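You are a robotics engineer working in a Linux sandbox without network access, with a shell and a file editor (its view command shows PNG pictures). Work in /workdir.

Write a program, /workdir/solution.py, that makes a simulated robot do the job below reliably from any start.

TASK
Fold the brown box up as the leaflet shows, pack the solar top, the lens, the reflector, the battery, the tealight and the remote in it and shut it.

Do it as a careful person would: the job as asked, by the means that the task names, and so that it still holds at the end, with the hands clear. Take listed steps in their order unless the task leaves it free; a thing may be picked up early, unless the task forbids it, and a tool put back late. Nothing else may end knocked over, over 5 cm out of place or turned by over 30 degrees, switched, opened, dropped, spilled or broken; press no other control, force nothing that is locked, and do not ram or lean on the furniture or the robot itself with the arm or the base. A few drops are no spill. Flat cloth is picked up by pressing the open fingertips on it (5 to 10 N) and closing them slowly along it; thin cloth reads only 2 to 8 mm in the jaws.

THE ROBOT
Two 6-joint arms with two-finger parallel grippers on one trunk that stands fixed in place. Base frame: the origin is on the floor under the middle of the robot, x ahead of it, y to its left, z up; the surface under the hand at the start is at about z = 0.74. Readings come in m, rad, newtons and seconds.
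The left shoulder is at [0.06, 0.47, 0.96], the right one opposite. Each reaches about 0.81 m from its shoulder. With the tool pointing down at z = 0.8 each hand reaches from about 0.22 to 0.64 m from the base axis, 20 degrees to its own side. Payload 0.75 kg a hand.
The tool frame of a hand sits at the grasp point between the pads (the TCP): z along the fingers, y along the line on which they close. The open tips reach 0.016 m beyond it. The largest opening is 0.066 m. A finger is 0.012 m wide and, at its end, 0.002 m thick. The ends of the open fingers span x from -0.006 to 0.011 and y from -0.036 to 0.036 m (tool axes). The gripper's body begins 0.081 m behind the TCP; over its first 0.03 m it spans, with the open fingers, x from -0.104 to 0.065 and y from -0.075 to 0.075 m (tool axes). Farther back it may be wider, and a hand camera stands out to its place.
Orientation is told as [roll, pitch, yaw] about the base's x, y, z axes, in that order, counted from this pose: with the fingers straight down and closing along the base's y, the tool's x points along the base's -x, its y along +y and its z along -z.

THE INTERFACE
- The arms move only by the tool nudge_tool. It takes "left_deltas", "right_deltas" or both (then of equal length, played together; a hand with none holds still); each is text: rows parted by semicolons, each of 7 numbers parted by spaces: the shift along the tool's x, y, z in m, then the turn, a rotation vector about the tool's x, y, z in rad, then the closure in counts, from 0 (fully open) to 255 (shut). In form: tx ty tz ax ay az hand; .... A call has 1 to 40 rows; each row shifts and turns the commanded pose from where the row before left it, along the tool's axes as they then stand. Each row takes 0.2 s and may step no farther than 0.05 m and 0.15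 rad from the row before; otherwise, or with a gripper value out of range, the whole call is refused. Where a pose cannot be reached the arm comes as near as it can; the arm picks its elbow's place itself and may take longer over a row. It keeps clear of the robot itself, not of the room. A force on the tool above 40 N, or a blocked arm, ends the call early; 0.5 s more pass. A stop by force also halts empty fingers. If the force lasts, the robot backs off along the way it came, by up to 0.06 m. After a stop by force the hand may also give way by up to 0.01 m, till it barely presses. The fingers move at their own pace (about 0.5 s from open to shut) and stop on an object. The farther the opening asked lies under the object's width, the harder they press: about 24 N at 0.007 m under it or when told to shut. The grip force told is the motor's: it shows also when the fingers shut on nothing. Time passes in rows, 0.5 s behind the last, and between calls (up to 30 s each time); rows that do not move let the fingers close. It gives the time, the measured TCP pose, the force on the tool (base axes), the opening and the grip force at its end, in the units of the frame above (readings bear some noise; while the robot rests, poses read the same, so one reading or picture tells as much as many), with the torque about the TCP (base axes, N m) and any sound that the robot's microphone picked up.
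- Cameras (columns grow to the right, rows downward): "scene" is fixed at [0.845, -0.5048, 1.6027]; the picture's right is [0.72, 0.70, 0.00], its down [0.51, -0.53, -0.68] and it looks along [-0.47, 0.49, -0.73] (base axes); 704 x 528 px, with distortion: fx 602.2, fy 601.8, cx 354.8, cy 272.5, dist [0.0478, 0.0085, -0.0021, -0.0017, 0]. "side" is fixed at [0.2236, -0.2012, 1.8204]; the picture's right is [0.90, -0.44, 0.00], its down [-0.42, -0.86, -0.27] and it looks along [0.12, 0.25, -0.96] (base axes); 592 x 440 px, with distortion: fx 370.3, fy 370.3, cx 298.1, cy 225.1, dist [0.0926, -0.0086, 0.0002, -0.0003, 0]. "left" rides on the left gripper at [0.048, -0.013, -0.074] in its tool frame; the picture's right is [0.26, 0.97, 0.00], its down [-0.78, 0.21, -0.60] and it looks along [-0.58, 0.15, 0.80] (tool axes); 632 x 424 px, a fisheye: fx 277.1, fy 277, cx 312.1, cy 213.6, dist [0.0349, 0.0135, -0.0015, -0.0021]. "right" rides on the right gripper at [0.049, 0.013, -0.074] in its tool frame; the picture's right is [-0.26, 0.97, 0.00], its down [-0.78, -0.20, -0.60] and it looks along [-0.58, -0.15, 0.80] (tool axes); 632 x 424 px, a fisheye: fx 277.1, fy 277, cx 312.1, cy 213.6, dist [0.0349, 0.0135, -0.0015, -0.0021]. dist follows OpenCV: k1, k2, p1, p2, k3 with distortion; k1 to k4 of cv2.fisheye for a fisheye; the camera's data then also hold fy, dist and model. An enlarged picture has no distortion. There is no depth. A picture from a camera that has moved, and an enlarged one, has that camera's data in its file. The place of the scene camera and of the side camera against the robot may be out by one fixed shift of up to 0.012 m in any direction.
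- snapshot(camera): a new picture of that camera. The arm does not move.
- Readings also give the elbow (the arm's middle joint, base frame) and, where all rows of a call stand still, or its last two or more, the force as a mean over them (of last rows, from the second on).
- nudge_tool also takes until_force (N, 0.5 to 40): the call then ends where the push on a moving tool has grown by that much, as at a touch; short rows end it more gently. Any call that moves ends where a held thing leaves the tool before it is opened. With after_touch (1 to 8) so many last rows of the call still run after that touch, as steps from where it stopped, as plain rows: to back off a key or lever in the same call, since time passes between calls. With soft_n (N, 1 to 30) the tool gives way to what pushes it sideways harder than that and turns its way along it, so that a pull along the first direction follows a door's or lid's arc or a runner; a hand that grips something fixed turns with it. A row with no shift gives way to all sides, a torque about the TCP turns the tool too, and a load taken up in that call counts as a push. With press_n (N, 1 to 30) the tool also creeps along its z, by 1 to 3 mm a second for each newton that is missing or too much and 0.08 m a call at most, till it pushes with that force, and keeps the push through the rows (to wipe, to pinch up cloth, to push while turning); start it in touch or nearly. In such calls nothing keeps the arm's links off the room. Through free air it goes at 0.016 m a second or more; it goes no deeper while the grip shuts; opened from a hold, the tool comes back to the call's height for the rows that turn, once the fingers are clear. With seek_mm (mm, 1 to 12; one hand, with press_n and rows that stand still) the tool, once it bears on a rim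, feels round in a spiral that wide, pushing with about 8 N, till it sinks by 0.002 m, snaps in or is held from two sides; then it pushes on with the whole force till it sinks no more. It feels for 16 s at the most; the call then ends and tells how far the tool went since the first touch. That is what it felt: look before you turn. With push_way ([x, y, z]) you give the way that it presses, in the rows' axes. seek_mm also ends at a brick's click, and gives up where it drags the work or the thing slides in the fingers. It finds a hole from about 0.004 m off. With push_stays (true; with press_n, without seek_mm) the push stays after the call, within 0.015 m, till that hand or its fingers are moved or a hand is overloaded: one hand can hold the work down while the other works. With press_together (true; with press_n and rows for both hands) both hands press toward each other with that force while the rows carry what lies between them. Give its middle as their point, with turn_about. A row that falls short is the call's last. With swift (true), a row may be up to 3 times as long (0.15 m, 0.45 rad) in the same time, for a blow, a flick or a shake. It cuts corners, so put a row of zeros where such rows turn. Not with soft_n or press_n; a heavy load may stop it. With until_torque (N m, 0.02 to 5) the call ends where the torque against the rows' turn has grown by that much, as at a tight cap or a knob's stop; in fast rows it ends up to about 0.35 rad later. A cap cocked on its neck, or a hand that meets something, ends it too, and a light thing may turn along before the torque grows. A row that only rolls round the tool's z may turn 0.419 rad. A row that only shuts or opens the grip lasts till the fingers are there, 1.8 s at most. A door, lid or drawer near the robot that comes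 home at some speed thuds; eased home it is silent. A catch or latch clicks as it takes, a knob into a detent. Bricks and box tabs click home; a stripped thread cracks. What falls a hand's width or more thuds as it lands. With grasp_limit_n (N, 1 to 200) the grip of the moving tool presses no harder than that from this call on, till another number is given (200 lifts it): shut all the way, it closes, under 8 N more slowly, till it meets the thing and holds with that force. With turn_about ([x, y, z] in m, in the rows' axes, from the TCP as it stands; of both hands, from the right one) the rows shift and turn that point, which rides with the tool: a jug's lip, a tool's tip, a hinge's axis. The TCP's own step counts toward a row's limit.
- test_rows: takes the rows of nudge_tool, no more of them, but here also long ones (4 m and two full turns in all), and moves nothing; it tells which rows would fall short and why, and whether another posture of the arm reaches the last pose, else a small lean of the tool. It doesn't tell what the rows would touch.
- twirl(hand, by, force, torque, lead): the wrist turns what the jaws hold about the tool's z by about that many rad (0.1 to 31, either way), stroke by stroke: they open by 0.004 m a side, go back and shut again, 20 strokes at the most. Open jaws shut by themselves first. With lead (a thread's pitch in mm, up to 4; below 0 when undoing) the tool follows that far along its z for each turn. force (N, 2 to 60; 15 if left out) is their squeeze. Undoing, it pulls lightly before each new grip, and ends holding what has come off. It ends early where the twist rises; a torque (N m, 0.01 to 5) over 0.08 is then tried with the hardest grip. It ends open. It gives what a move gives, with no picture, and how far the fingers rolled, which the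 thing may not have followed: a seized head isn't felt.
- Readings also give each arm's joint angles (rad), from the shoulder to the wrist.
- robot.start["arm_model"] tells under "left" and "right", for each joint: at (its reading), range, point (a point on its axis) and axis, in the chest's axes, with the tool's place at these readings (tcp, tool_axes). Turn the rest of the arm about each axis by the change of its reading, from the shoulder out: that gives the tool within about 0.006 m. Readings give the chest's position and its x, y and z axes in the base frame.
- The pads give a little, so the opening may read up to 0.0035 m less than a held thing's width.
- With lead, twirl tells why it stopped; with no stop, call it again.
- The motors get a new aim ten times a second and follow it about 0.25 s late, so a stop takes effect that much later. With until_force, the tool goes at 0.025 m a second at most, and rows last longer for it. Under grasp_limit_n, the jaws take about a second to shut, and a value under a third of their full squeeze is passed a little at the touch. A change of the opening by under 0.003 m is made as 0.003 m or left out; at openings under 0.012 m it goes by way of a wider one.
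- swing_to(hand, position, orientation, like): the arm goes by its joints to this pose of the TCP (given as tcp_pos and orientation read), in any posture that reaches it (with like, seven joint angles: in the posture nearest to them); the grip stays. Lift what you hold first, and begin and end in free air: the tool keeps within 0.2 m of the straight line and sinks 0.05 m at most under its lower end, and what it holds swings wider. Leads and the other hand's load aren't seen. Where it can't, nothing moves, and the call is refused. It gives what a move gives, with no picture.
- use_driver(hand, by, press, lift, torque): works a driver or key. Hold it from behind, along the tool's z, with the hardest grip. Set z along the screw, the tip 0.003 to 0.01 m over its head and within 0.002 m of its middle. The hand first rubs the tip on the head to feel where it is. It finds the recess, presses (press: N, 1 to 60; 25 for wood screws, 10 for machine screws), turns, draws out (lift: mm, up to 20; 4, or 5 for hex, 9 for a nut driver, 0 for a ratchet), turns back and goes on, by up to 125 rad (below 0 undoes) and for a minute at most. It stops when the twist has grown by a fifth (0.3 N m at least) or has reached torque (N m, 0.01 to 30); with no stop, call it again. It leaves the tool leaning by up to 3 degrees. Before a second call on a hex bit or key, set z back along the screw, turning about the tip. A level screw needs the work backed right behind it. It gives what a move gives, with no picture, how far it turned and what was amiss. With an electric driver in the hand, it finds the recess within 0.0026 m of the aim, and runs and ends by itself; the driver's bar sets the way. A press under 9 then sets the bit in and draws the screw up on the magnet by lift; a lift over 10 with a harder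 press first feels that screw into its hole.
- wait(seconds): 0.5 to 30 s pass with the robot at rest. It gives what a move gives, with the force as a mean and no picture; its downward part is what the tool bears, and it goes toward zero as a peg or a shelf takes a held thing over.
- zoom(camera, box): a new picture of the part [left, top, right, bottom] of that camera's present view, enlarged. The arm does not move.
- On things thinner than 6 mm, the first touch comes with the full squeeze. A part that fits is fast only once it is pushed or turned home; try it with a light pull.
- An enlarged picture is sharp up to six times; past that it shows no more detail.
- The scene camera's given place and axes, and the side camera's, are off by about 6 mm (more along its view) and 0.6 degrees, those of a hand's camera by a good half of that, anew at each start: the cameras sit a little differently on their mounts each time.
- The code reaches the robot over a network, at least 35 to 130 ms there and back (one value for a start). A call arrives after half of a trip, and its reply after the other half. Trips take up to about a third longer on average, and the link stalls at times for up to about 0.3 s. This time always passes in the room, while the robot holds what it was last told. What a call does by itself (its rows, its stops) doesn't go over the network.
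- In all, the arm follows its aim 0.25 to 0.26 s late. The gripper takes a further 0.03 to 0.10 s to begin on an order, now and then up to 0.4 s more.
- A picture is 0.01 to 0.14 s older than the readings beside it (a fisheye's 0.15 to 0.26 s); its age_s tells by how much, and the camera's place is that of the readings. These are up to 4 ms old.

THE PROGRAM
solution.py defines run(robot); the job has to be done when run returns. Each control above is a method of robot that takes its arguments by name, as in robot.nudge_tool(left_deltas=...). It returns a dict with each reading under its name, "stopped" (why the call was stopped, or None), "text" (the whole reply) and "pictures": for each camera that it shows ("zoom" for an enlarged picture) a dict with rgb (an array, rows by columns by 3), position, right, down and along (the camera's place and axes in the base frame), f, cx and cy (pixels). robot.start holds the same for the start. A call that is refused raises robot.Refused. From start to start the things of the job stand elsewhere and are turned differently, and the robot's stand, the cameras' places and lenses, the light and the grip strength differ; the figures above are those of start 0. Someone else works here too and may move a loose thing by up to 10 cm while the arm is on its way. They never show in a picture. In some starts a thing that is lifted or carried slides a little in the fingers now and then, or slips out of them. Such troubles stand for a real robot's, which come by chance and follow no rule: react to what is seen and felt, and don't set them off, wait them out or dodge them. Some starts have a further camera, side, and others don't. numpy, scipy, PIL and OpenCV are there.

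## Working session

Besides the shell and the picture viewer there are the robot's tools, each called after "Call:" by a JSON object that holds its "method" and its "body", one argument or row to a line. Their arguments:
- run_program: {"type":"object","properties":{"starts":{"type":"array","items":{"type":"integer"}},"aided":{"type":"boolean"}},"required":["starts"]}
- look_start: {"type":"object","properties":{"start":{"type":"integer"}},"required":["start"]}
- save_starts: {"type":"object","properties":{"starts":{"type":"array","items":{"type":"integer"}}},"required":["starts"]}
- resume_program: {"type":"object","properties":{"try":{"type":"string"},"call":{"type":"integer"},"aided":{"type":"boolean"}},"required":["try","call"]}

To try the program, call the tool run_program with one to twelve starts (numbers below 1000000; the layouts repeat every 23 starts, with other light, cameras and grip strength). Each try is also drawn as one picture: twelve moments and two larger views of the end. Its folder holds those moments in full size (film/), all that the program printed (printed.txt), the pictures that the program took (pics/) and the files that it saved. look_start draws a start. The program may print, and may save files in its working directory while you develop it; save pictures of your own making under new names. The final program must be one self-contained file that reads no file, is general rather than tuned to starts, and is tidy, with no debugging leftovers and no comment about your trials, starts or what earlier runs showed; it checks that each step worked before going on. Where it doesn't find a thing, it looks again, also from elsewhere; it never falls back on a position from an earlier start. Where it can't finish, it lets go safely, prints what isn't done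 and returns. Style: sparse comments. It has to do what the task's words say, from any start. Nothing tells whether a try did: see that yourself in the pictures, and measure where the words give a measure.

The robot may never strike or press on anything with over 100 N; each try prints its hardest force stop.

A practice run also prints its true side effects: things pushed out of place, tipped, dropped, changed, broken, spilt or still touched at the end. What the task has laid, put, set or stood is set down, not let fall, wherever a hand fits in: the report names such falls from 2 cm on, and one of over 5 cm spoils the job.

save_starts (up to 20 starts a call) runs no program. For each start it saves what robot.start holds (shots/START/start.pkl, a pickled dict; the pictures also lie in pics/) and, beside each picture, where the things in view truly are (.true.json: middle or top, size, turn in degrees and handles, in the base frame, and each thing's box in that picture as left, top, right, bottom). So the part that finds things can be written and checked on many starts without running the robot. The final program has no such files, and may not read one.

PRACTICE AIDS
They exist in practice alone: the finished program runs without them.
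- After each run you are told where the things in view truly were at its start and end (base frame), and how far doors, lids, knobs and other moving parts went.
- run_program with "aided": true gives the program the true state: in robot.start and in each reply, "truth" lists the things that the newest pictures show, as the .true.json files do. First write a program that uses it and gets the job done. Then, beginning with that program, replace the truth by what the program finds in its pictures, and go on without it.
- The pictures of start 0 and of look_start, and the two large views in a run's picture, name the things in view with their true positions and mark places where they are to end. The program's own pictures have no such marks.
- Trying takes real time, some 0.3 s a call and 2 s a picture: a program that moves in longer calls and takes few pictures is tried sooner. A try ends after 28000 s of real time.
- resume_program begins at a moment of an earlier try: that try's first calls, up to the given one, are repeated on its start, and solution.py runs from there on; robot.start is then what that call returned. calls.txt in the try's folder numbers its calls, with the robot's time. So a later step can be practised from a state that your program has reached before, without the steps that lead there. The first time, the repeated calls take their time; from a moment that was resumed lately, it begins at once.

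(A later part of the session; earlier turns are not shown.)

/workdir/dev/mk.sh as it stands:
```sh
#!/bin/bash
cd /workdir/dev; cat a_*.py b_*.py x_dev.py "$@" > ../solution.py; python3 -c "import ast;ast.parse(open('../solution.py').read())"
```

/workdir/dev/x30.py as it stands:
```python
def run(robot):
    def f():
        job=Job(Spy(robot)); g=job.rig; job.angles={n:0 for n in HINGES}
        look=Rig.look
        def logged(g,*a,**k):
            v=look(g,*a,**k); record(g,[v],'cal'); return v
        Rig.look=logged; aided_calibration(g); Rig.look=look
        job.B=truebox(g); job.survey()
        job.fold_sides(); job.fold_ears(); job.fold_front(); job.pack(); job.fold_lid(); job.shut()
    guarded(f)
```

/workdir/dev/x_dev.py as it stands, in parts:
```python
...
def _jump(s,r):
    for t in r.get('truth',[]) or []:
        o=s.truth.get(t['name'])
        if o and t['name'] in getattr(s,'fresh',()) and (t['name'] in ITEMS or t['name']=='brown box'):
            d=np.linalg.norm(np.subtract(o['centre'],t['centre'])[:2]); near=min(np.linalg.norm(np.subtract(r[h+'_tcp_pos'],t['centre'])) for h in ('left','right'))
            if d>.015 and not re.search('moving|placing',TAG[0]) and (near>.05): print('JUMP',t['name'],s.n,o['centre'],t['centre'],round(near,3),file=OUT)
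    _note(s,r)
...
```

Call:
{"method": "run_program", "body": {
  "starts": [0,6,14,19],
  "aided": true
}}

```text
start 0: the program ran to its end; ended at 5 s after 4 calls; force stops 0; side effects: none; picture: runs/049_start0/film.png
truly, at the start (base frame, m): brown box middle [0.43, -0.061, 0.741], turned 153.0 degrees; solar top middle [0.338, 0.207, 0.75], turned 3.0 degrees; brown box inside top [0.429, -0.063, 0.743], turned 153.0 degrees; lens middle [0.348, 0.302, 0.751], turned -2.0 degrees; reflector middle [0.427, 0.265, 0.752], turned -17.0 degrees; battery middle [0.442, 0.379, 0.748], turned 27.0 degrees; tealight middle [0.549, 0.189, 0.753], turned -6.0 degrees; remote middle [0.527, 0.342, 0.748], turned 18.0 degrees; brown box right side middle [0.317, -0.003, 0.741], turned to 0.0 degrees (shut 90.0, open 0.0); brown box right back ear middle [0.256, -0.12, 0.741], turned to 0.0 degrees (shut 90.0, open 0.0); brown box right front ear middle [0.378, 0.115, 0.741], turned to -0.0 degrees (shut 90.0, open 0.0); brown box back wall middle [0.369, -0.179, 0.741], turned to -0.0 degrees (shut 90.0, open 0.0); brown box front wall middle [0.491, 0.056, 0.741], turned to -0.0 degrees (shut 90.0, open 0.0); brown box wall top middle [0.504, 0.082, 0.741], turned to -0.0 degrees (shut 90.0, open 0.0); brown box right lid wing middle [0.205, -0.24, 0.741], turned to 0.0 degrees (shut 90.0, open 0.0); brown box inner wall middle [0.517, 0.107, 0.741], turned to 0.0 degrees (shut 90.0, open 0.0)
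truly, at the end (base frame, m): brown box middle [0.43, -0.061, 0.741], turned 153.0 degrees; solar top middle [0.338, 0.207, 0.75], turned 3.0 degrees; brown box inside top [0.429, -0.063, 0.743], turned 153.0 degrees; lens middle [0.348, 0.302, 0.751], turned -2.0 degrees; reflector middle [0.427, 0.265, 0.752], turned -17.0 degrees; battery middle [0.442, 0.379, 0.748], turned 27.0 degrees; tealight middle [0.549, 0.189, 0.753], turned -6.0 degrees; remote middle [0.527, 0.342, 0.748], turned 18.0 degrees; brown box right front ear middle [0.378, 0.115, 0.741], turned to -0.0 degrees (shut 90.0, open 0.0); brown box right side middle [0.317, -0.003, 0.741], turned to 0.0 degrees (shut 90.0, open 0.0); brown box front wall middle [0.491, 0.056, 0.741], turned to -0.0 degrees (shut 90.0, open 0.0); brown box wall top middle [0.504, 0.082, 0.741], turned to -0.0 degrees (shut 90.0, open 0.0); brown box inner wall middle [0.517, 0.107, 0.741], turned to 0.0 degrees (shut 90.0, open 0.0); brown box lid flap middle [0.254, -0.4, 0.741], turned to 0.0 degrees (shut 90.0, open 0.0); brown box right back ear middle [0.256, -0.12, 0.741], turned to 0.0 degrees (shut 90.0, open 0.0); brown box left lid wing middle [0.413, -0.349, 0.741], turned to 0.0 degrees (shut 90.0, open 0.0)
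truly, parts that move: brown box right side turns from 90 (shut) to 0 (open) degrees: 0 at the start, 0 to 0 on the way, 0 at the end; brown box right back ear turns from 90 (shut) to 0 (open) degrees: 0 at the start, 0 to 0 on the way, 0 at the end; brown box right front ear turns from 90 (shut) to 0 (open) degrees: -0 at the start, -0 to -0 on the way, -0 at the end; brown box back wall turns from 90 (shut) to 0 (open) degrees: -0 at the start, -0 to -0 on the way, -0 at the end; brown box front wall turns from 90 (shut) to 0 (open) degrees: -0 at the start, -0 to -0 on the way, -0 at the end; brown box wall top turns from 90 (shut) to 0 (open) degrees: -0 at the start, -0 to -0 on the way, -0 at the end; brown box right lid wing turns from 90 (shut) to 0 (open) degrees: 0 at the start, 0 to 0 on the way, 0 at the end; brown box inner wall turns from 90 (shut) to 0 (open) degrees: 0 at the start, 0 to 0 on the way, 0 at the end
FAILED : KeyError('left_tcp_pos')

start 6: the program ran to its end; ended at 6 s after 4 calls; force stops 0; side effects: none; picture: runs/049_start6/film.png
truly, at the start (base frame, m): brown box middle [0.434, -0.053, 0.741], turned -154.0 degrees; solar top middle [0.353, 0.225, 0.75], turned 29.0 degrees; brown box inside top [0.435, -0.054, 0.743], turned -154.0 degrees; lens middle [0.348, 0.354, 0.751], turned 23.0 degrees; reflector middle [0.466, 0.218, 0.752], turned 12.0 degrees; battery middle [0.453, 0.402, 0.748], turned 21.0 degrees; tealight middle [0.535, 0.268, 0.753], turned -5.0 degrees; remote middle [0.545, 0.345, 0.748], turned 27.0 degrees; brown box right front ear middle [0.262, 0.01, 0.741], turned to -0.0 degrees (shut 90.0, open 0.0); brown box front wall middle [0.376, 0.066, 0.741], turned to -0.0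 degrees (shut 90.0, open 0.0); brown box wall top middle [0.364, 0.092, 0.741], turned to -0.0 degrees (shut 90.0, open 0.0); brown box right side middle [0.32, -0.109, 0.741], turned to 0.0 degrees (shut 90.0, open 0.0); brown box inner wall middle [0.351, 0.118, 0.741], turned to 0.0 degrees (shut 90.0, open 0.0); brown box left front ear middle [0.49, 0.122, 0.741], turned to -0.0 degrees (shut 90.0, open 0.0); brown box right back ear middle [0.378, -0.227, 0.741], turned to 0.0 degrees (shut 90.0, open 0.0); brown box left side middle [0.549, 0.003, 0.741], turned to 0.0 degrees (shut 90.0, open 0.0)
truly, at the end (base frame, m): brown box middle [0.434, -0.053, 0.741], turned -154.0 degrees; solar top middle [0.353, 0.225, 0.75], turned 29.0 degrees; brown box inside top [0.435, -0.054, 0.743], turned -154.0 degrees; lens middle [0.348, 0.354, 0.751], turned 23.0 degrees; reflector middle [0.466, 0.218, 0.752], turned 12.0 degrees; battery middle [0.453, 0.402, 0.748], turned 21.0 degrees; tealight middle [0.535, 0.268, 0.753], turned -5.0 degrees; remote middle [0.545, 0.345, 0.748], turned 27.0 degrees; brown box wall top middle [0.364, 0.092, 0.741], turned to -0.0 degrees (shut 90.0, open 0.0); brown box inner wall middle [0.351, 0.118, 0.741], turned to 0.0 degrees (shut 90.0, open 0.0); brown box front wall middle [0.376, 0.066, 0.741], turned to -0.0 degrees (shut 90.0, open 0.0); brown box right front ear middle [0.262, 0.01, 0.741], turned to -0.0 degrees (shut 90.0, open 0.0); brown box left front ear middle [0.49, 0.122, 0.741], turned to -0.0 degrees (shut 90.0, open 0.0); brown box right side middle [0.32, -0.109, 0.741], turned to 0.0 degrees (shut 90.0, open 0.0); brown box left side middle [0.549, 0.003, 0.741], turned to 0.0 degrees (shut 90.0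, open 0.0); brown box right lid wing middle [0.445, -0.34, 0.741], turned to 0.0 degrees (shut 90.0, open 0.0)
truly, parts that move: brown box right front ear turns from 90 (shut) to 0 (open) degrees: -0 at the start, -0 to -0 on the way, -0 at the end; brown box front wall turns from 90 (shut) to 0 (open) degrees: -0 at the start, -0 to -0 on the way, -0 at the end; brown box wall top turns from 90 (shut) to 0 (open) degrees: -0 at the start, -0 to -0 on the way, -0 at the end; brown box right side turns from 90 (shut) to 0 (open) degrees: 0 at the start, 0 to 0 on the way, 0 at the end; brown box inner wall turns from 90 (shut) to 0 (open) degrees: 0 at the start, 0 to 0 on the way, 0 at the end; brown box left front ear turns from 90 (shut) to 0 (open) degrees: -0 at the start, -0 to -0 on the way, -0 at the end; brown box right back ear turns from 90 (shut) to 0 (open) degrees: 0 at the start, 0 to 0 on the way, 0 at the end; brown box left side turns from 90 (shut) to 0 (open) degrees: 0 at the start, 0 to 0 on the way, 0 at the end
FAILED : KeyError('left_tcp_pos')

start 14: the program ran to its end; ended at 5 s after 4 calls; force stops 0; side effects: none; picture: runs/049_start14/film.png
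truly, at the start (base frame, m): brown box middle [0.416, -0.064, 0.741], turned 174.0 degrees; solar top middle [0.357, 0.218, 0.75], turned -3.0 degrees; brown box inside top [0.415, -0.065, 0.743], turned 174.0 degrees; lens middle [0.341, 0.322, 0.751], turned -23.0 degrees; reflector middle [0.449, 0.211, 0.752], turned -23.0 degrees; battery middle [0.442, 0.337, 0.748], turned 18.0 degrees; tealight middle [0.519, 0.215, 0.753], turned 7.0 degrees; remote middle [0.642, 0.23, 0.748], turned -4.0 degrees; brown box right side middle [0.289, -0.049, 0.741], turned to 0.0 degrees (shut 90.0, open 0.0); brown box right front ear middle [0.304, 0.082, 0.741], turned to -0.0 degrees (shut 90.0, open 0.0); brown box front wall middle [0.43, 0.068, 0.741], turned to -0.0 degrees (shut 90.0, open 0.0); brown box wall top middle [0.434, 0.096, 0.741], turned to -0.0 degrees (shut 90.0, open 0.0); brown box inner wall middle [0.437, 0.125, 0.741], turned to 0.0 degrees (shut 90.0, open 0.0); brown box right back ear middle [0.275, -0.18, 0.741], turned to 0.0 degrees (shut 90.0, open 0.0); brown box back wall middle [0.401, -0.195, 0.741], turned to -0.0 degrees (shut 90.0, open 0.0); brown box left side middle [0.542, -0.078, 0.741], turned to 0.0 degrees (shut 90.0, open 0.0)
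truly, at the end (base frame, m): brown box middle [0.416, -0.064, 0.741], turned 174.0 degrees; solar top middle [0.357, 0.218, 0.75], turned -3.0 degrees; brown box inside top [0.415, -0.065, 0.743], turned 174.0 degrees; lens middle [0.341, 0.322, 0.751], turned -23.0 degrees; reflector middle [0.449, 0.211, 0.752], turned -23.0 degrees; battery middle [0.442, 0.337, 0.748], turned 18.0 degrees; tealight middle [0.519, 0.215, 0.753], turned 7.0 degrees; remote middle [0.642, 0.23, 0.748], turned -4.0 degrees; brown box right front ear middle [0.304, 0.082, 0.741], turned to -0.0 degrees (shut 90.0, open 0.0); brown box wall top middle [0.434, 0.096, 0.741], turned to -0.0 degrees (shut 90.0, open 0.0); brown box front wall middle [0.43, 0.068, 0.741], turned to -0.0 degrees (shut 90.0, open 0.0); brown box inner wall middle [0.437, 0.125, 0.741], turned to 0.0 degrees (shut 90.0, open 0.0); brown box right side middle [0.289, -0.049, 0.741], turned to 0.0 degrees (shut 90.0, open 0.0); brown box left front ear middle [0.557, 0.054, 0.741], turned to -0.0 degrees (shut 90.0, open 0.0); brown box lid flap middle [0.372, -0.443, 0.741], turned to 0.0 degrees (shut 90.0, open 0.0); brown box right lid wing middle [0.269, -0.312, 0.741], turned to 0.0 degrees (shut 90.0, open 0.0)
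truly, parts that move: brown box right side turns from 90 (shut) to 0 (open) degrees: 0 at the start, 0 to 0 on the way, 0 at the end; brown box right front ear turns from 90 (shut) to 0 (open) degrees: -0 at the start, -0 to -0 on the way, -0 at the end; brown box front wall turns from 90 (shut) to 0 (open) degrees: -0 at the start, -0 to -0 on the way, -0 at the end; brown box wall top turns from 90 (shut) to 0 (open) degrees: -0 at the start, -0 to -0 on the way, -0 at the end; brown box inner wall turns from 90 (shut) to 0 (open) degrees: 0 at the start, 0 to 0 on the way, 0 at the end; brown box right back ear turns from 90 (shut) to 0 (open) degrees: 0 at the start, 0 to 0 on the way, 0 at the end; brown box back wall turns from 90 (shut) to 0 (open) degrees: -0 at the start, -0 to -0 on the way, -0 at the end; brown box left side turns from 90 (shut) to 0 (open) degrees: 0 at the start, 0 to 0 on the way, 0 at the end
FAILED : KeyError('left_tcp_pos')

start 19: the program ran to its end; ended at 5 s after 4 calls; force stops 0; side effects: none; picture: runs/049_start19/film.png
truly, at the start (base frame, m): brown box middle [0.385, -0.004, 0.741], turned 150.0 degrees; solar top middle [0.267, 0.247, 0.75], turned 6.0 degrees; brown box inside top [0.384, -0.006, 0.743], turned 150.0 degrees; lens middle [0.28, 0.361, 0.751], turned 3.0 degrees; reflector middle [0.354, 0.29, 0.752], turned 27.0 degrees; battery middle [0.398, 0.394, 0.748], turned -16.0 degrees; tealight middle [0.509, 0.231, 0.753], turned 15.0 degrees; remote middle [0.483, 0.357, 0.748], turned 11.0 degrees; brown box right side middle [0.275, 0.06, 0.741], turned to 0.0 degrees (shut 90.0, open 0.0); brown box right back ear middle [0.209, -0.055, 0.741], turned to 0.0 degrees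 (shut 90.0, open 0.0); brown box back wall middle [0.319, -0.119, 0.741], turned to -0.0 degrees (shut 90.0, open 0.0); brown box right front ear middle [0.341, 0.174, 0.741], turned to -0.0 degrees (shut 90.0, open 0.0); brown box front wall middle [0.451, 0.11, 0.741], turned to -0.0 degrees (shut 90.0, open 0.0); brown box left side middle [0.495, -0.068, 0.741], turned to 0.0 degrees (shut 90.0, open 0.0); brown box wall top middle [0.466, 0.135, 0.741], turned to -0.0 degrees (shut 90.0, open 0.0); brown box right lid wing middle [0.152, -0.173, 0.741], turned to 0.0 degrees (shut 90.0, open 0.0)
truly, at the end (base frame, m): brown box middle [0.385, -0.004, 0.741], turned 150.0 degrees; solar top middle [0.267, 0.247, 0.75], turned 6.0 degrees; brown box inside top [0.384, -0.006, 0.743], turned 150.0 degrees; lens middle [0.28, 0.361, 0.751], turned 3.0 degrees; reflector middle [0.354, 0.29, 0.752], turned 27.0 degrees; battery middle [0.398, 0.394, 0.748], turned -16.0 degrees; tealight middle [0.509, 0.231, 0.753], turned 15.0 degrees; remote middle [0.483, 0.357, 0.748], turned 11.0 degrees; brown box right front ear middle [0.341, 0.174, 0.741], turned to -0.0 degrees (shut 90.0, open 0.0); brown box front wall middle [0.451, 0.11, 0.741], turned to -0.0 degrees (shut 90.0, open 0.0); brown box right side middle [0.275, 0.06, 0.741], turned to 0.0 degrees (shut 90.0, open 0.0); brown box wall top middle [0.466, 0.135, 0.741], turned to -0.0 degrees (shut 90.0, open 0.0); brown box inner wall middle [0.48, 0.16, 0.741], turned to 0.0 degrees (shut 90.0, open 0.0); brown box left front ear middle [0.561, 0.047, 0.741], turned to -0.0 degrees (shut 90.0, open 0.0); brown box left side middle [0.495, -0.068, 0.741], turned to 0.0 degrees (shut 90.0, open 0.0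); brown box right back ear middle [0.209, -0.055, 0.741], turned to 0.0 degrees (shut 90.0, open 0.0)
truly, parts that move: brown box right side turns from 90 (shut) to 0 (open) degrees: 0 at the start, 0 to 0 on the way, 0 at the end; brown box right back ear turns from 90 (shut) to 0 (open) degrees: 0 at the start, 0 to 0 on the way, 0 at the end; brown box back wall turns from 90 (shut) to 0 (open) degrees: -0 at the start, -0 to -0 on the way, -0 at the end; brown box right front ear turns from 90 (shut) to 0 (open) degrees: -0 at the start, -0 to -0 on the way, -0 at the end; brown box front wall turns from 90 (shut) to 0 (open) degrees: -0 at the start, -0 to -0 on the way, -0 at the end; brown box left side turns from 90 (shut) to 0 (open) degrees: 0 at the start, 0 to 0 on the way, 0 at the end; brown box wall top turns from 90 (shut) to 0 (open) degrees: -0 at the start, -0 to -0 on the way, -0 at the end; brown box right lid wing turns from 90 (shut) to 0 (open) degrees: 0 at the start, 0 to 0 on the way, 0 at the end
FAILED : KeyError('left_tcp_pos')
```

```bash
cd /workdir/runs; for d in $(ls | tail -4); do echo "=== $d"; cat $d/out.txt; done
```

```text
=== 049_start0
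=== 049_start14
=== 049_start19
=== 049_start6
```

```bash
cd /workdir/dev; sed -i "s/np.subtract(r\[h+'_tcp_pos'\],t\['centre'\])/np.subtract(r.get(h+'_tcp_pos',[0,0,0]),t['centre'])/" x_dev.py; ./mk.sh x30.py
```

```text
(no output)
```

Call:
{"method": "run_program", "body": {
  "starts": [0],
  "aided": true
}}

```text
start 0: the program ran to its end; ended at 1288 s after 637 calls; force stops 0; side effects: none; picture: runs/050_start0/film.png
truly, at the start (base frame, m): brown box middle [0.43, -0.061, 0.741], turned 153.0 degrees; solar top middle [0.338, 0.207, 0.75], turned 3.0 degrees; brown box inside top [0.429, -0.063, 0.743], turned 153.0 degrees; lens middle [0.348, 0.302, 0.751], turned -2.0 degrees; reflector middle [0.427, 0.265, 0.752], turned -17.0 degrees; battery middle [0.442, 0.379, 0.748], turned 27.0 degrees; tealight middle [0.549, 0.189, 0.753], turned -6.0 degrees; remote middle [0.527, 0.342, 0.748], turned 18.0 degrees; brown box right side middle [0.317, -0.003, 0.741], turned to 0.0 degrees (shut 90.0, open 0.0); brown box right back ear middle [0.256, -0.12, 0.741], turned to 0.0 degrees (shut 90.0, open 0.0); brown box right front ear middle [0.378, 0.115, 0.741], turned to -0.0 degrees (shut 90.0, open 0.0); brown box back wall middle [0.369, -0.179, 0.741], turned to -0.0 degrees (shut 90.0, open 0.0); brown box front wall middle [0.491, 0.056, 0.741], turned to -0.0 degrees (shut 90.0, open 0.0); brown box wall top middle [0.504, 0.082, 0.741], turned to -0.0 degrees (shut 90.0, open 0.0); brown box right lid wing middle [0.205, -0.24, 0.741], turned to 0.0 degrees (shut 90.0, open 0.0); brown box inner wall middle [0.517, 0.107, 0.741], turned to 0.0 degrees (shut 90.0, open 0.0)
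truly, at the end (base frame, m): brown box middle [0.386, 0.191, 0.741], turned -179.0 degrees; solar top middle [0.429, 0.13, 0.753], turned -15.0 degrees; brown box inside top [0.386, 0.189, 0.743], turned -179.0 degrees; lens middle [0.348, 0.13, 0.754], turned -12.0 degrees; reflector middle [0.428, 0.188, 0.755], turned -28.0 degrees; battery middle [0.345, 0.196, 0.751], turned -89.0 degrees; tealight middle [0.346, 0.246, 0.756], turned -28.0 degrees; remote middle [0.425, 0.249, 0.751], turned -89.0 degrees; brown box right lid wing middle [0.276, -0.075, 0.742], turned to 0.8 degrees (shut 90.0, open 0.0); brown box right front ear middle [0.312, 0.292, 0.767], turned to 89.6 degrees (shut 90.0, open 0.0); brown box wall top middle [0.384, 0.294, 0.793], turned to 86.6 degrees (shut 90.0, open 0.0); brown box lid flap middle [0.396, -0.191, 0.742], turned to 0.4 degrees (shut 90.0, open 0.0); brown box lid middle [0.393, -0.068, 0.741], turned to -0.0 degrees (shut 90.0, open 0.0); brown box right side middle [0.285, 0.188, 0.767], turned to 90.3 degrees (shut 90.0, open 0.0); brown box front wall middle [0.384, 0.298, 0.767], turned to 89.5 degrees (shut 90.0, open 0.0); brown box inner wall middle [0.384, 0.291, 0.768], turned to 92.6 degrees (shut 90.0, open 0.0)
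truly, parts that move: brown box right side turns from 90 (shut) to 0 (open) degrees: 0 at the start, 0 to 157.9 on the way, 90.3 at the end; brown box right back ear turns from 90 (shut) to 0 (open) degrees: 0 at the start, -68.9 to 158.5 on the way, 90.2 at the end; brown box right front ear turns from 90 (shut) to 0 (open) degrees: -0 at the start, -68.9 to 158.8 on the way, 89.6 at the end; brown box back wall turns from 90 (shut) to 0 (open) degrees: -0 at the start, -3.2 to 12.3 on the way, 0 at the end; brown box front wall turns from 90 (shut) to 0 (open) degrees: -0 at the start, -0.1 to 90.9 on the way, 89.5 at the end; brown box wall top turns from 90 (shut) to 0 (open) degrees: -0 at the start, -0 to 98.3 on the way, 86.6 at the end; brown box right lid wing turns from 90 (shut) to 0 (open) degrees: 0 at the start, 0 to 1.4 on the way, 0.8 at the end; brown box inner wall turns from 90 (shut) to 0 (open) degrees: 0 at the start, 0 to 110.2 on the way, 92.6 at the end
FAILED creasing the far wing: Trouble('creasing the far wing')
```

```bash
cd /workdir/runs; for d in $(ls | tail -1); do echo "=== $d"; cat $d/out.txt; done
```

```text
=== 050_start0
  -> [0.43, -0.061] -27
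placing the blank   -> [0.42, -0.08] -10
placing the blank 1  -> [0.409, -0.084] -5
placing the blank 2  -> [0.407, -0.085] -3
placing the blank 3  -> [0.4, -0.087] -2
creasing the near side JUMP brown box 117 [0.375, -0.091, 0.805] [0.397, -0.093, 0.745] 0.121
  -> near side=9 [0.398, -0.094] -4
creasing the far side JUMP brown box 142 [0.417, -0.095, 0.801] [0.399, -0.094, 0.756] 0.116
  -> near side=13 far side=13 [0.4, -0.093] -4
folding the far side up   -> far side=89 far front ear=-21 far back ear=-21 [0.399, -0.094] -4
folding the near side up   -> near side=85 near front ear=-38 near back ear=-38 [0.401, -0.095] -3
folding the front ears in   -> near side=83 near front ear=91 far side=78 far front ear=88 [0.401, -0.096] -3
folding the back ears in   -> near back ear=91 far side=81 far back ear=88 [0.401, -0.096] -3
creasing the front wall JUMP brown box 320 [0.401, -0.096, 0.742] [0.403, -0.071, 0.811] 0.127
JUMP brown box 322 [0.403, -0.07, 0.812] [0.401, -0.094, 0.76] 0.126
  -> near side=90 front wall=7 back wall=-3 [0.401, -0.096] -3
folding the front wall   -> far side=90 far front ear=90 front wall=90 wall top=77 inner wall=102 back wall=0 [0.403, -0.098] -3
seating the tabs   -> wall top=90 inner wall=89 [0.405, -0.098] -3
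moving the box   -> [0.392, 0.022] 0
solar top lens reflector battery tealight remote   -> [0.392, 0.022] 0
moving the box   -> [0.393, 0.172] -1
creasing the far wing   -> [0.391, 0.178] 0
creasing the far wing 1  -> [0.391, 0.185] 1
creasing the far wing 2  -> [0.386, 0.191] 1
```

```bash
cd /workdir && ls dev && wc -l dev/a_*.py dev/b_job.py dev/x_dev.py dev/x30.py && cat dev/mk.sh
```

```text
a_core.py
a_fold.py
a_pack.py
a_vis.py
an7.py
an8.py
an_cal.py
an_cal2.py
an_cal3.py
an_id.py
an_id2.py
an_id3.py
an_k.py
armlog.pkl
b_job.py
dry.py
e1.py
e2.py
e3.py
e4.py
e5.py
e6.py
e7.py
e_cal.py
e_cal2.py
e_fing.py
e_id.py
fit0.py
geo0.py
lib0.py
lib1.py
mk.sh
off.py
t1.py
vis.py
x1.py
x10.py
x11.py
x12.py
x13.py
x14.py
x15.py
x16.py
x17.py
x18.py
x19.py
x2.py
x20.py
x21.py
x22.py
x23.py
x24.py
x3.py
x30.py
x4.py
x5.py
x6.py
x7.py
x8.py
x9.py
x_dev.py
  260 dev/a_core.py
  477 dev/a_fold.py
   41 dev/a_pack.py
  113 dev/a_vis.py
   88 dev/b_job.py
  145 dev/x_dev.py
   10 dev/x30.py
 1134 total
#!/bin/bash
cd /workdir/dev; cat a_*.py b_*.py x_dev.py "$@" > ../solution.py; python3 -c "import ast;ast.parse(open('../solution.py').read())"
```

```bash
cd /workdir && cat dev/a_core.py
```

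```text
import re

import cv2
import numpy as np
from scipy.ndimage import map_coordinates
from scipy.optimize import least_squares
from scipy.spatial.transform import Rotation

X, Y, Z = np.eye(3)
inv = np.linalg.inv
DOWN = np.diag([-1., 1., -1.])
UPPER_ARM, FOREARM, HAND = .3059, .3, .1998
UPPER_BEND = np.arctan2(.3, .06)
JOINT_LOW = np.array([-3.0, -1.78, .07, -3.0, -1.8, -3.0])
JOINT_HIGH = np.array([3.0, 1.19, 3.07, 3.0, 2.16, 3.0])
JOINT_FRICTION = np.array([.0035, .012, .0075, .004, .004, .004])
JOINT_STIFFNESS = np.array([110., 265., 230., 60., 80., 15.])
OPEN = .066


class Trouble(Exception):
    pass


def unit(v):
    v = np.asarray(v, float)
    return v / np.linalg.norm(v)


def polar(degrees):
    return np.array([np.cos(np.radians(degrees)), 0, np.sin(np.radians(degrees))])


def pose(R=np.eye(3), p=(0, 0, 0)):
    T = np.eye(4)
    T[:3, :3], T[:3, 3] = R, p
    return T


def shift(*p):
    return pose(p=np.hstack(p))


def rot(axis, degrees):
    return Rotation.from_rotvec(unit(axis) * np.radians(degrees)).as_matrix()


def turn(axis, degrees, about=(0, 0, 0)):
    R = rot(axis, degrees)
    return pose(R, np.asarray(about) - R @ about)


def from_vector(v):
    return pose(Rotation.from_rotvec(v[3:]).as_matrix(), v[:3])


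def to_vector(T):
    return np.r_[T[:3, 3], Rotation.from_matrix(T[:3, :3]).as_rotvec()]


def apply(T, points):
    return np.asarray(points, float) @ T[:3, :3].T + T[:3, 3]


def facing(z, y):
    """Tool axes with the fingers along z, closing as nearly along y as can be."""
    z = unit(z)
    y = unit(np.asarray(y, float) - np.dot(y, z) * z)
    return np.array([np.cross(y, z), y, z]).T


def fingertip(side=0, gap=0.):
    return np.array([.006, side * gap / 2, .016])


def tool_at(R, place, point=fingertip()):
    return pose(R, np.asarray(place, float) - R @ point)


class Arm:
    """Kinematics of one arm, its calibration and the state of its joints' friction."""

    def __init__(self, name, reply):
        self.name = name
        self.shoulder = np.array(reply['arm_model'][name]['point'][1]) + reply['chest position']
        self.signs = np.array([-1, 1, 1, -1, 1, -1]) if name == 'left' else np.ones(6)
        self.offsets, self.mount, self.eye = np.zeros(6), np.eye(4), None
        self.gap = reply[name + '_finger_gap']
        self.trim = np.zeros(6)
        self.read(reply)
        self.restart()

    def read(self, reply):
        self.q = np.array(reply[self.name + '_joint angles'])[[0, 1, 3, 4, 5, 6]] * self.signs
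        R = Rotation.from_euler('xyz', reply[self.name + '_orientation']).as_matrix() @ DOWN
        self.reading = pose(R, reply[self.name + '_tcp_pos'])
        self.opening = reply[self.name + '_finger_gap']

    def restart(self):
        self.sent, self.aim, self.way = self.reading, self.q, np.zeros(6)

    def forward(self, q):
        rise, dip = UPPER_BEND - q[1], q[1] + q[2] - np.pi / 2
        r = UPPER_ARM * np.cos(rise) + FOREARM * np.cos(dip)
        z = UPPER_ARM * np.sin(rise) - FOREARM * np.sin(dip)
        R = (Rotation.from_euler('ZY', [q[0], dip]) * Rotation.from_euler('XYX', q[3:])).as_matrix() @ rot(Y, 90)
        return pose(R, self.shoulder + [r * np.cos(q[0]), r * np.sin(q[0]), z] + HAND * R[:, 2])

    def true(self, q):
        return self.mount @ self.forward(q + self.offsets)

    def solve(self, T, near=None):
        """Joint readings that put the real tool at T, or None."""
        T = inv(self.mount) @ T
        w = T[:3, 3] - HAND * T[:3, 2] - self.shoulder
        r, d = np.hypot(w[0], w[1]), np.linalg.norm(w)
        if not .1 < d < UPPER_ARM + FOREARM - .003:
            return None
        waist = np.arctan2(w[1], w[0])
        rise = np.arctan2(w[2], r) + np.arccos((UPPER_ARM ** 2 + d * d - FOREARM ** 2) / (2 * UPPER_ARM * d))
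        dip = -np.arctan2(w[2] - UPPER_ARM * np.sin(rise), r - UPPER_ARM * np.cos(rise))
        M = Rotation.from_euler('ZY', [waist, dip]).as_matrix().T @ T[:3, :3] @ rot(Y, -90)
        a, b, c = Rotation.from_matrix(M).as_euler('XYX')
        if near is not None and np.cos(a - near[3]) < 0:
            a, b, c = a - np.copysign(np.pi, a), -b, c - np.copysign(np.pi, c)
        q = np.array([waist, UPPER_BEND - rise, dip + np.pi / 2 - UPPER_BEND + rise, a, b, c]) - self.offsets
        return q if np.all((q > JOINT_LOW) & (q < JOINT_HIGH)) else None

    def reach(self, T, near=None):
        q = self.solve(T, near)
        if q is None:
            raise Trouble(f'the {self.name} hand cannot reach {np.round(T[:3, 3], 3)}')
        return q

    def order(self, q):
        """The pose to command so that sag and friction leave the joints at q."""
        self.way = np.clip(self.way + (q - self.aim) / .001, -1, 1)
        self.aim = q
        upper, fore = UPPER_ARM * np.cos(UPPER_BEND - q[1]), FOREARM * np.sin(q[1] + q[2])
        sag = np.array([0, .004 + .045 * upper + .025 * fore, .025 * fore, 0, 0, 0])
        return self.forward(q + JOINT_FRICTION * self.way - sag + self.trim)

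    def pushing(self, T, force, point=fingertip()):
        """The pose to aim at so that the point of a tool held up at T pushes with that force."""
        q = self.reach(T)
        J = np.array([apply(self.true(q + e * 1e-5), point) - apply(T, point) for e in np.eye(6)]) / 1e-5
        return self.true(q + J @ force / JOINT_STIFFNESS)

    @property
    def now(self):
        return self.true(self.q)

    @property
    def goal(self):
        return self.true(self.aim)

    def tip(self, side=0):
        return apply(self.now, fingertip(side, self.opening))


class Rig:
    def __init__(self, robot):
        self.robot, self.clicks = robot, 0
        self.left, self.right = self.arms = [Arm(name, robot.start) for name in ('left', 'right')]

    def call(self, control, **arguments):
        reply = getattr(self.robot, control)(**arguments)
        self.clicks += ' '.join(re.findall(r'heard:.*', reply['text'])).count('click')
        for arm in self.arms:
            arm.read(reply)
        return reply

    def swing(self, arm, T):
        q = arm.reach(T)
        sent = arm.order(q)
        angles = Rotation.from_matrix(sent[:3, :3] @ DOWN).as_euler('xyz')
        like = np.insert(q * arm.signs, 2, 0)
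        self.call('swing_to', hand=arm.name, position=sent[:3, 3].tolist(), orientation=angles.tolist(), like=like.tolist())
        arm.sent = sent

    def move(self, ways, step=.03, **options):
        """Takes each arm through its waypoints: poses, or (pose, gap) pairs. False where a force stopped it."""
        ways = {arm: [w if isinstance(w, tuple) else (w, None) for w in way] for arm, way in ways.items()}
        length = max(map(len, ways.values()))
        last = {arm: (arm.goal, arm.gap, arm.aim) for arm in ways}
        plan = {arm: [] for arm in ways}
        for i in range(length):
            targets = {arm: way[min(i, len(way) - 1)] for arm, way in ways.items()}
            moves = {arm: to_vector(inv(last[arm][0]) @ targets[arm][0]) for arm in ways}
            count = max(max(np.linalg.norm(v[:3]) / step, np.linalg.norm(v[3:]) / min(.09, step * 10)) for v in moves.values())
            count = max(1, int(np.ceil(count - .01)))
            for arm, (T, gap) in targets.items():
                start, first_gap, q = last[arm]
                gap = first_gap if gap is None else gap
                for t in np.arange(1, count + 1) / count:
                    q = arm.reach(start @ from_vector(moves[arm] * t), q)
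                    plan[arm].append((q, first_gap + t * (gap - first_gap)))
                last[arm] = T, gap, q
        return self.play(plan, **options)

    def play(self, plan, **options):
        """Runs rows of (joints, gap) for each arm."""
        done, length = 0, max(map(len, plan.values()))
        while done < length:
            texts = {}
            for arm, rows in plan.items():
                lines = []
                for q, arm.gap in rows[done:done + 40]:
                    sent = arm.order(q)
                    closure = int(np.clip(round(255 * (1 - arm.gap / OPEN)), 0, 255))
                    step = to_vector(inv(arm.sent) @ sent)
                    step /= max(1, np.linalg.norm(step[:3]) / .049, np.linalg.norm(step[3:]) / .148)
                    lines.append(' '.join(f'{v:.6f}' for v in step) + f' {closure}')
                    arm.sent = arm.sent @ from_vector(step)
                texts[arm.name + '_deltas'] = ';'.join(lines)
            stopped = self.call('nudge_tool', **texts, **options)['stopped']
            if not stopped:
                done += 40
                continue
            print('stopped:', stopped)  # note(
            for arm in plan:
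                arm.restart()
            row = re.search(r'row (\d+)', stopped)
            if not (row and 'left the tool' in stopped):
                return False
            done += int(row[1])
        return True

    def travel(self, goals):
        """Takes arms through free air by their joints, each to a pose or a (pose, gap) pair."""
        goals = {arm: goal if isinstance(goal, tuple) else (goal, arm.gap) for arm, goal in goals.items()}
        ends = {arm: arm.reach(T) for arm, (T, _) in goals.items()}
        count = max(np.abs(q - arm.aim) @ [.5, .5, .4, .25, .3, .25] for arm, q in ends.items())
        shares = np.linspace(0, 1, int(count / .04) + 3)[1:]
        plan = {arm: [(arm.aim + t * (q - arm.aim), goals[arm][1]) for t in shares] for arm, q in ends.items()}
        if not self.play(plan):
            raise Trouble('a hand met something on its way')
        for arm, (T, _) in goals.items():
            if np.abs(arm.q - arm.aim).max() > .04:
                print('resync', arm.name, arm.q - arm.aim)  # note(
                self.swing(arm, T)

    def settle(self, arms, tolerance=.001, tries=4):
        """In free air: corrects what the friction model left over."""
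        goals = {arm: arm.goal for arm in arms}
        for _ in range(tries):
            off = [arm for arm in arms if np.linalg.norm(apply(goals[arm], fingertip()) - arm.tip()) > tolerance]
            if not off:
                return
            for arm in off:
                arm.trim = np.clip(arm.trim + .8 * (arm.aim - arm.q), -.015, .015)
                arm.aim = arm.q
            self.move({arm: [goals[arm]] for arm in off})

    def look(self, camera, pause=.6):
        if pause:
            self.call('wait', seconds=pause)
        reply = self.robot.snapshot(camera=camera)
        arm = {a.name: a for a in self.arms}.get(camera)
        return View(reply['pictures'][camera], camera, arm)
```

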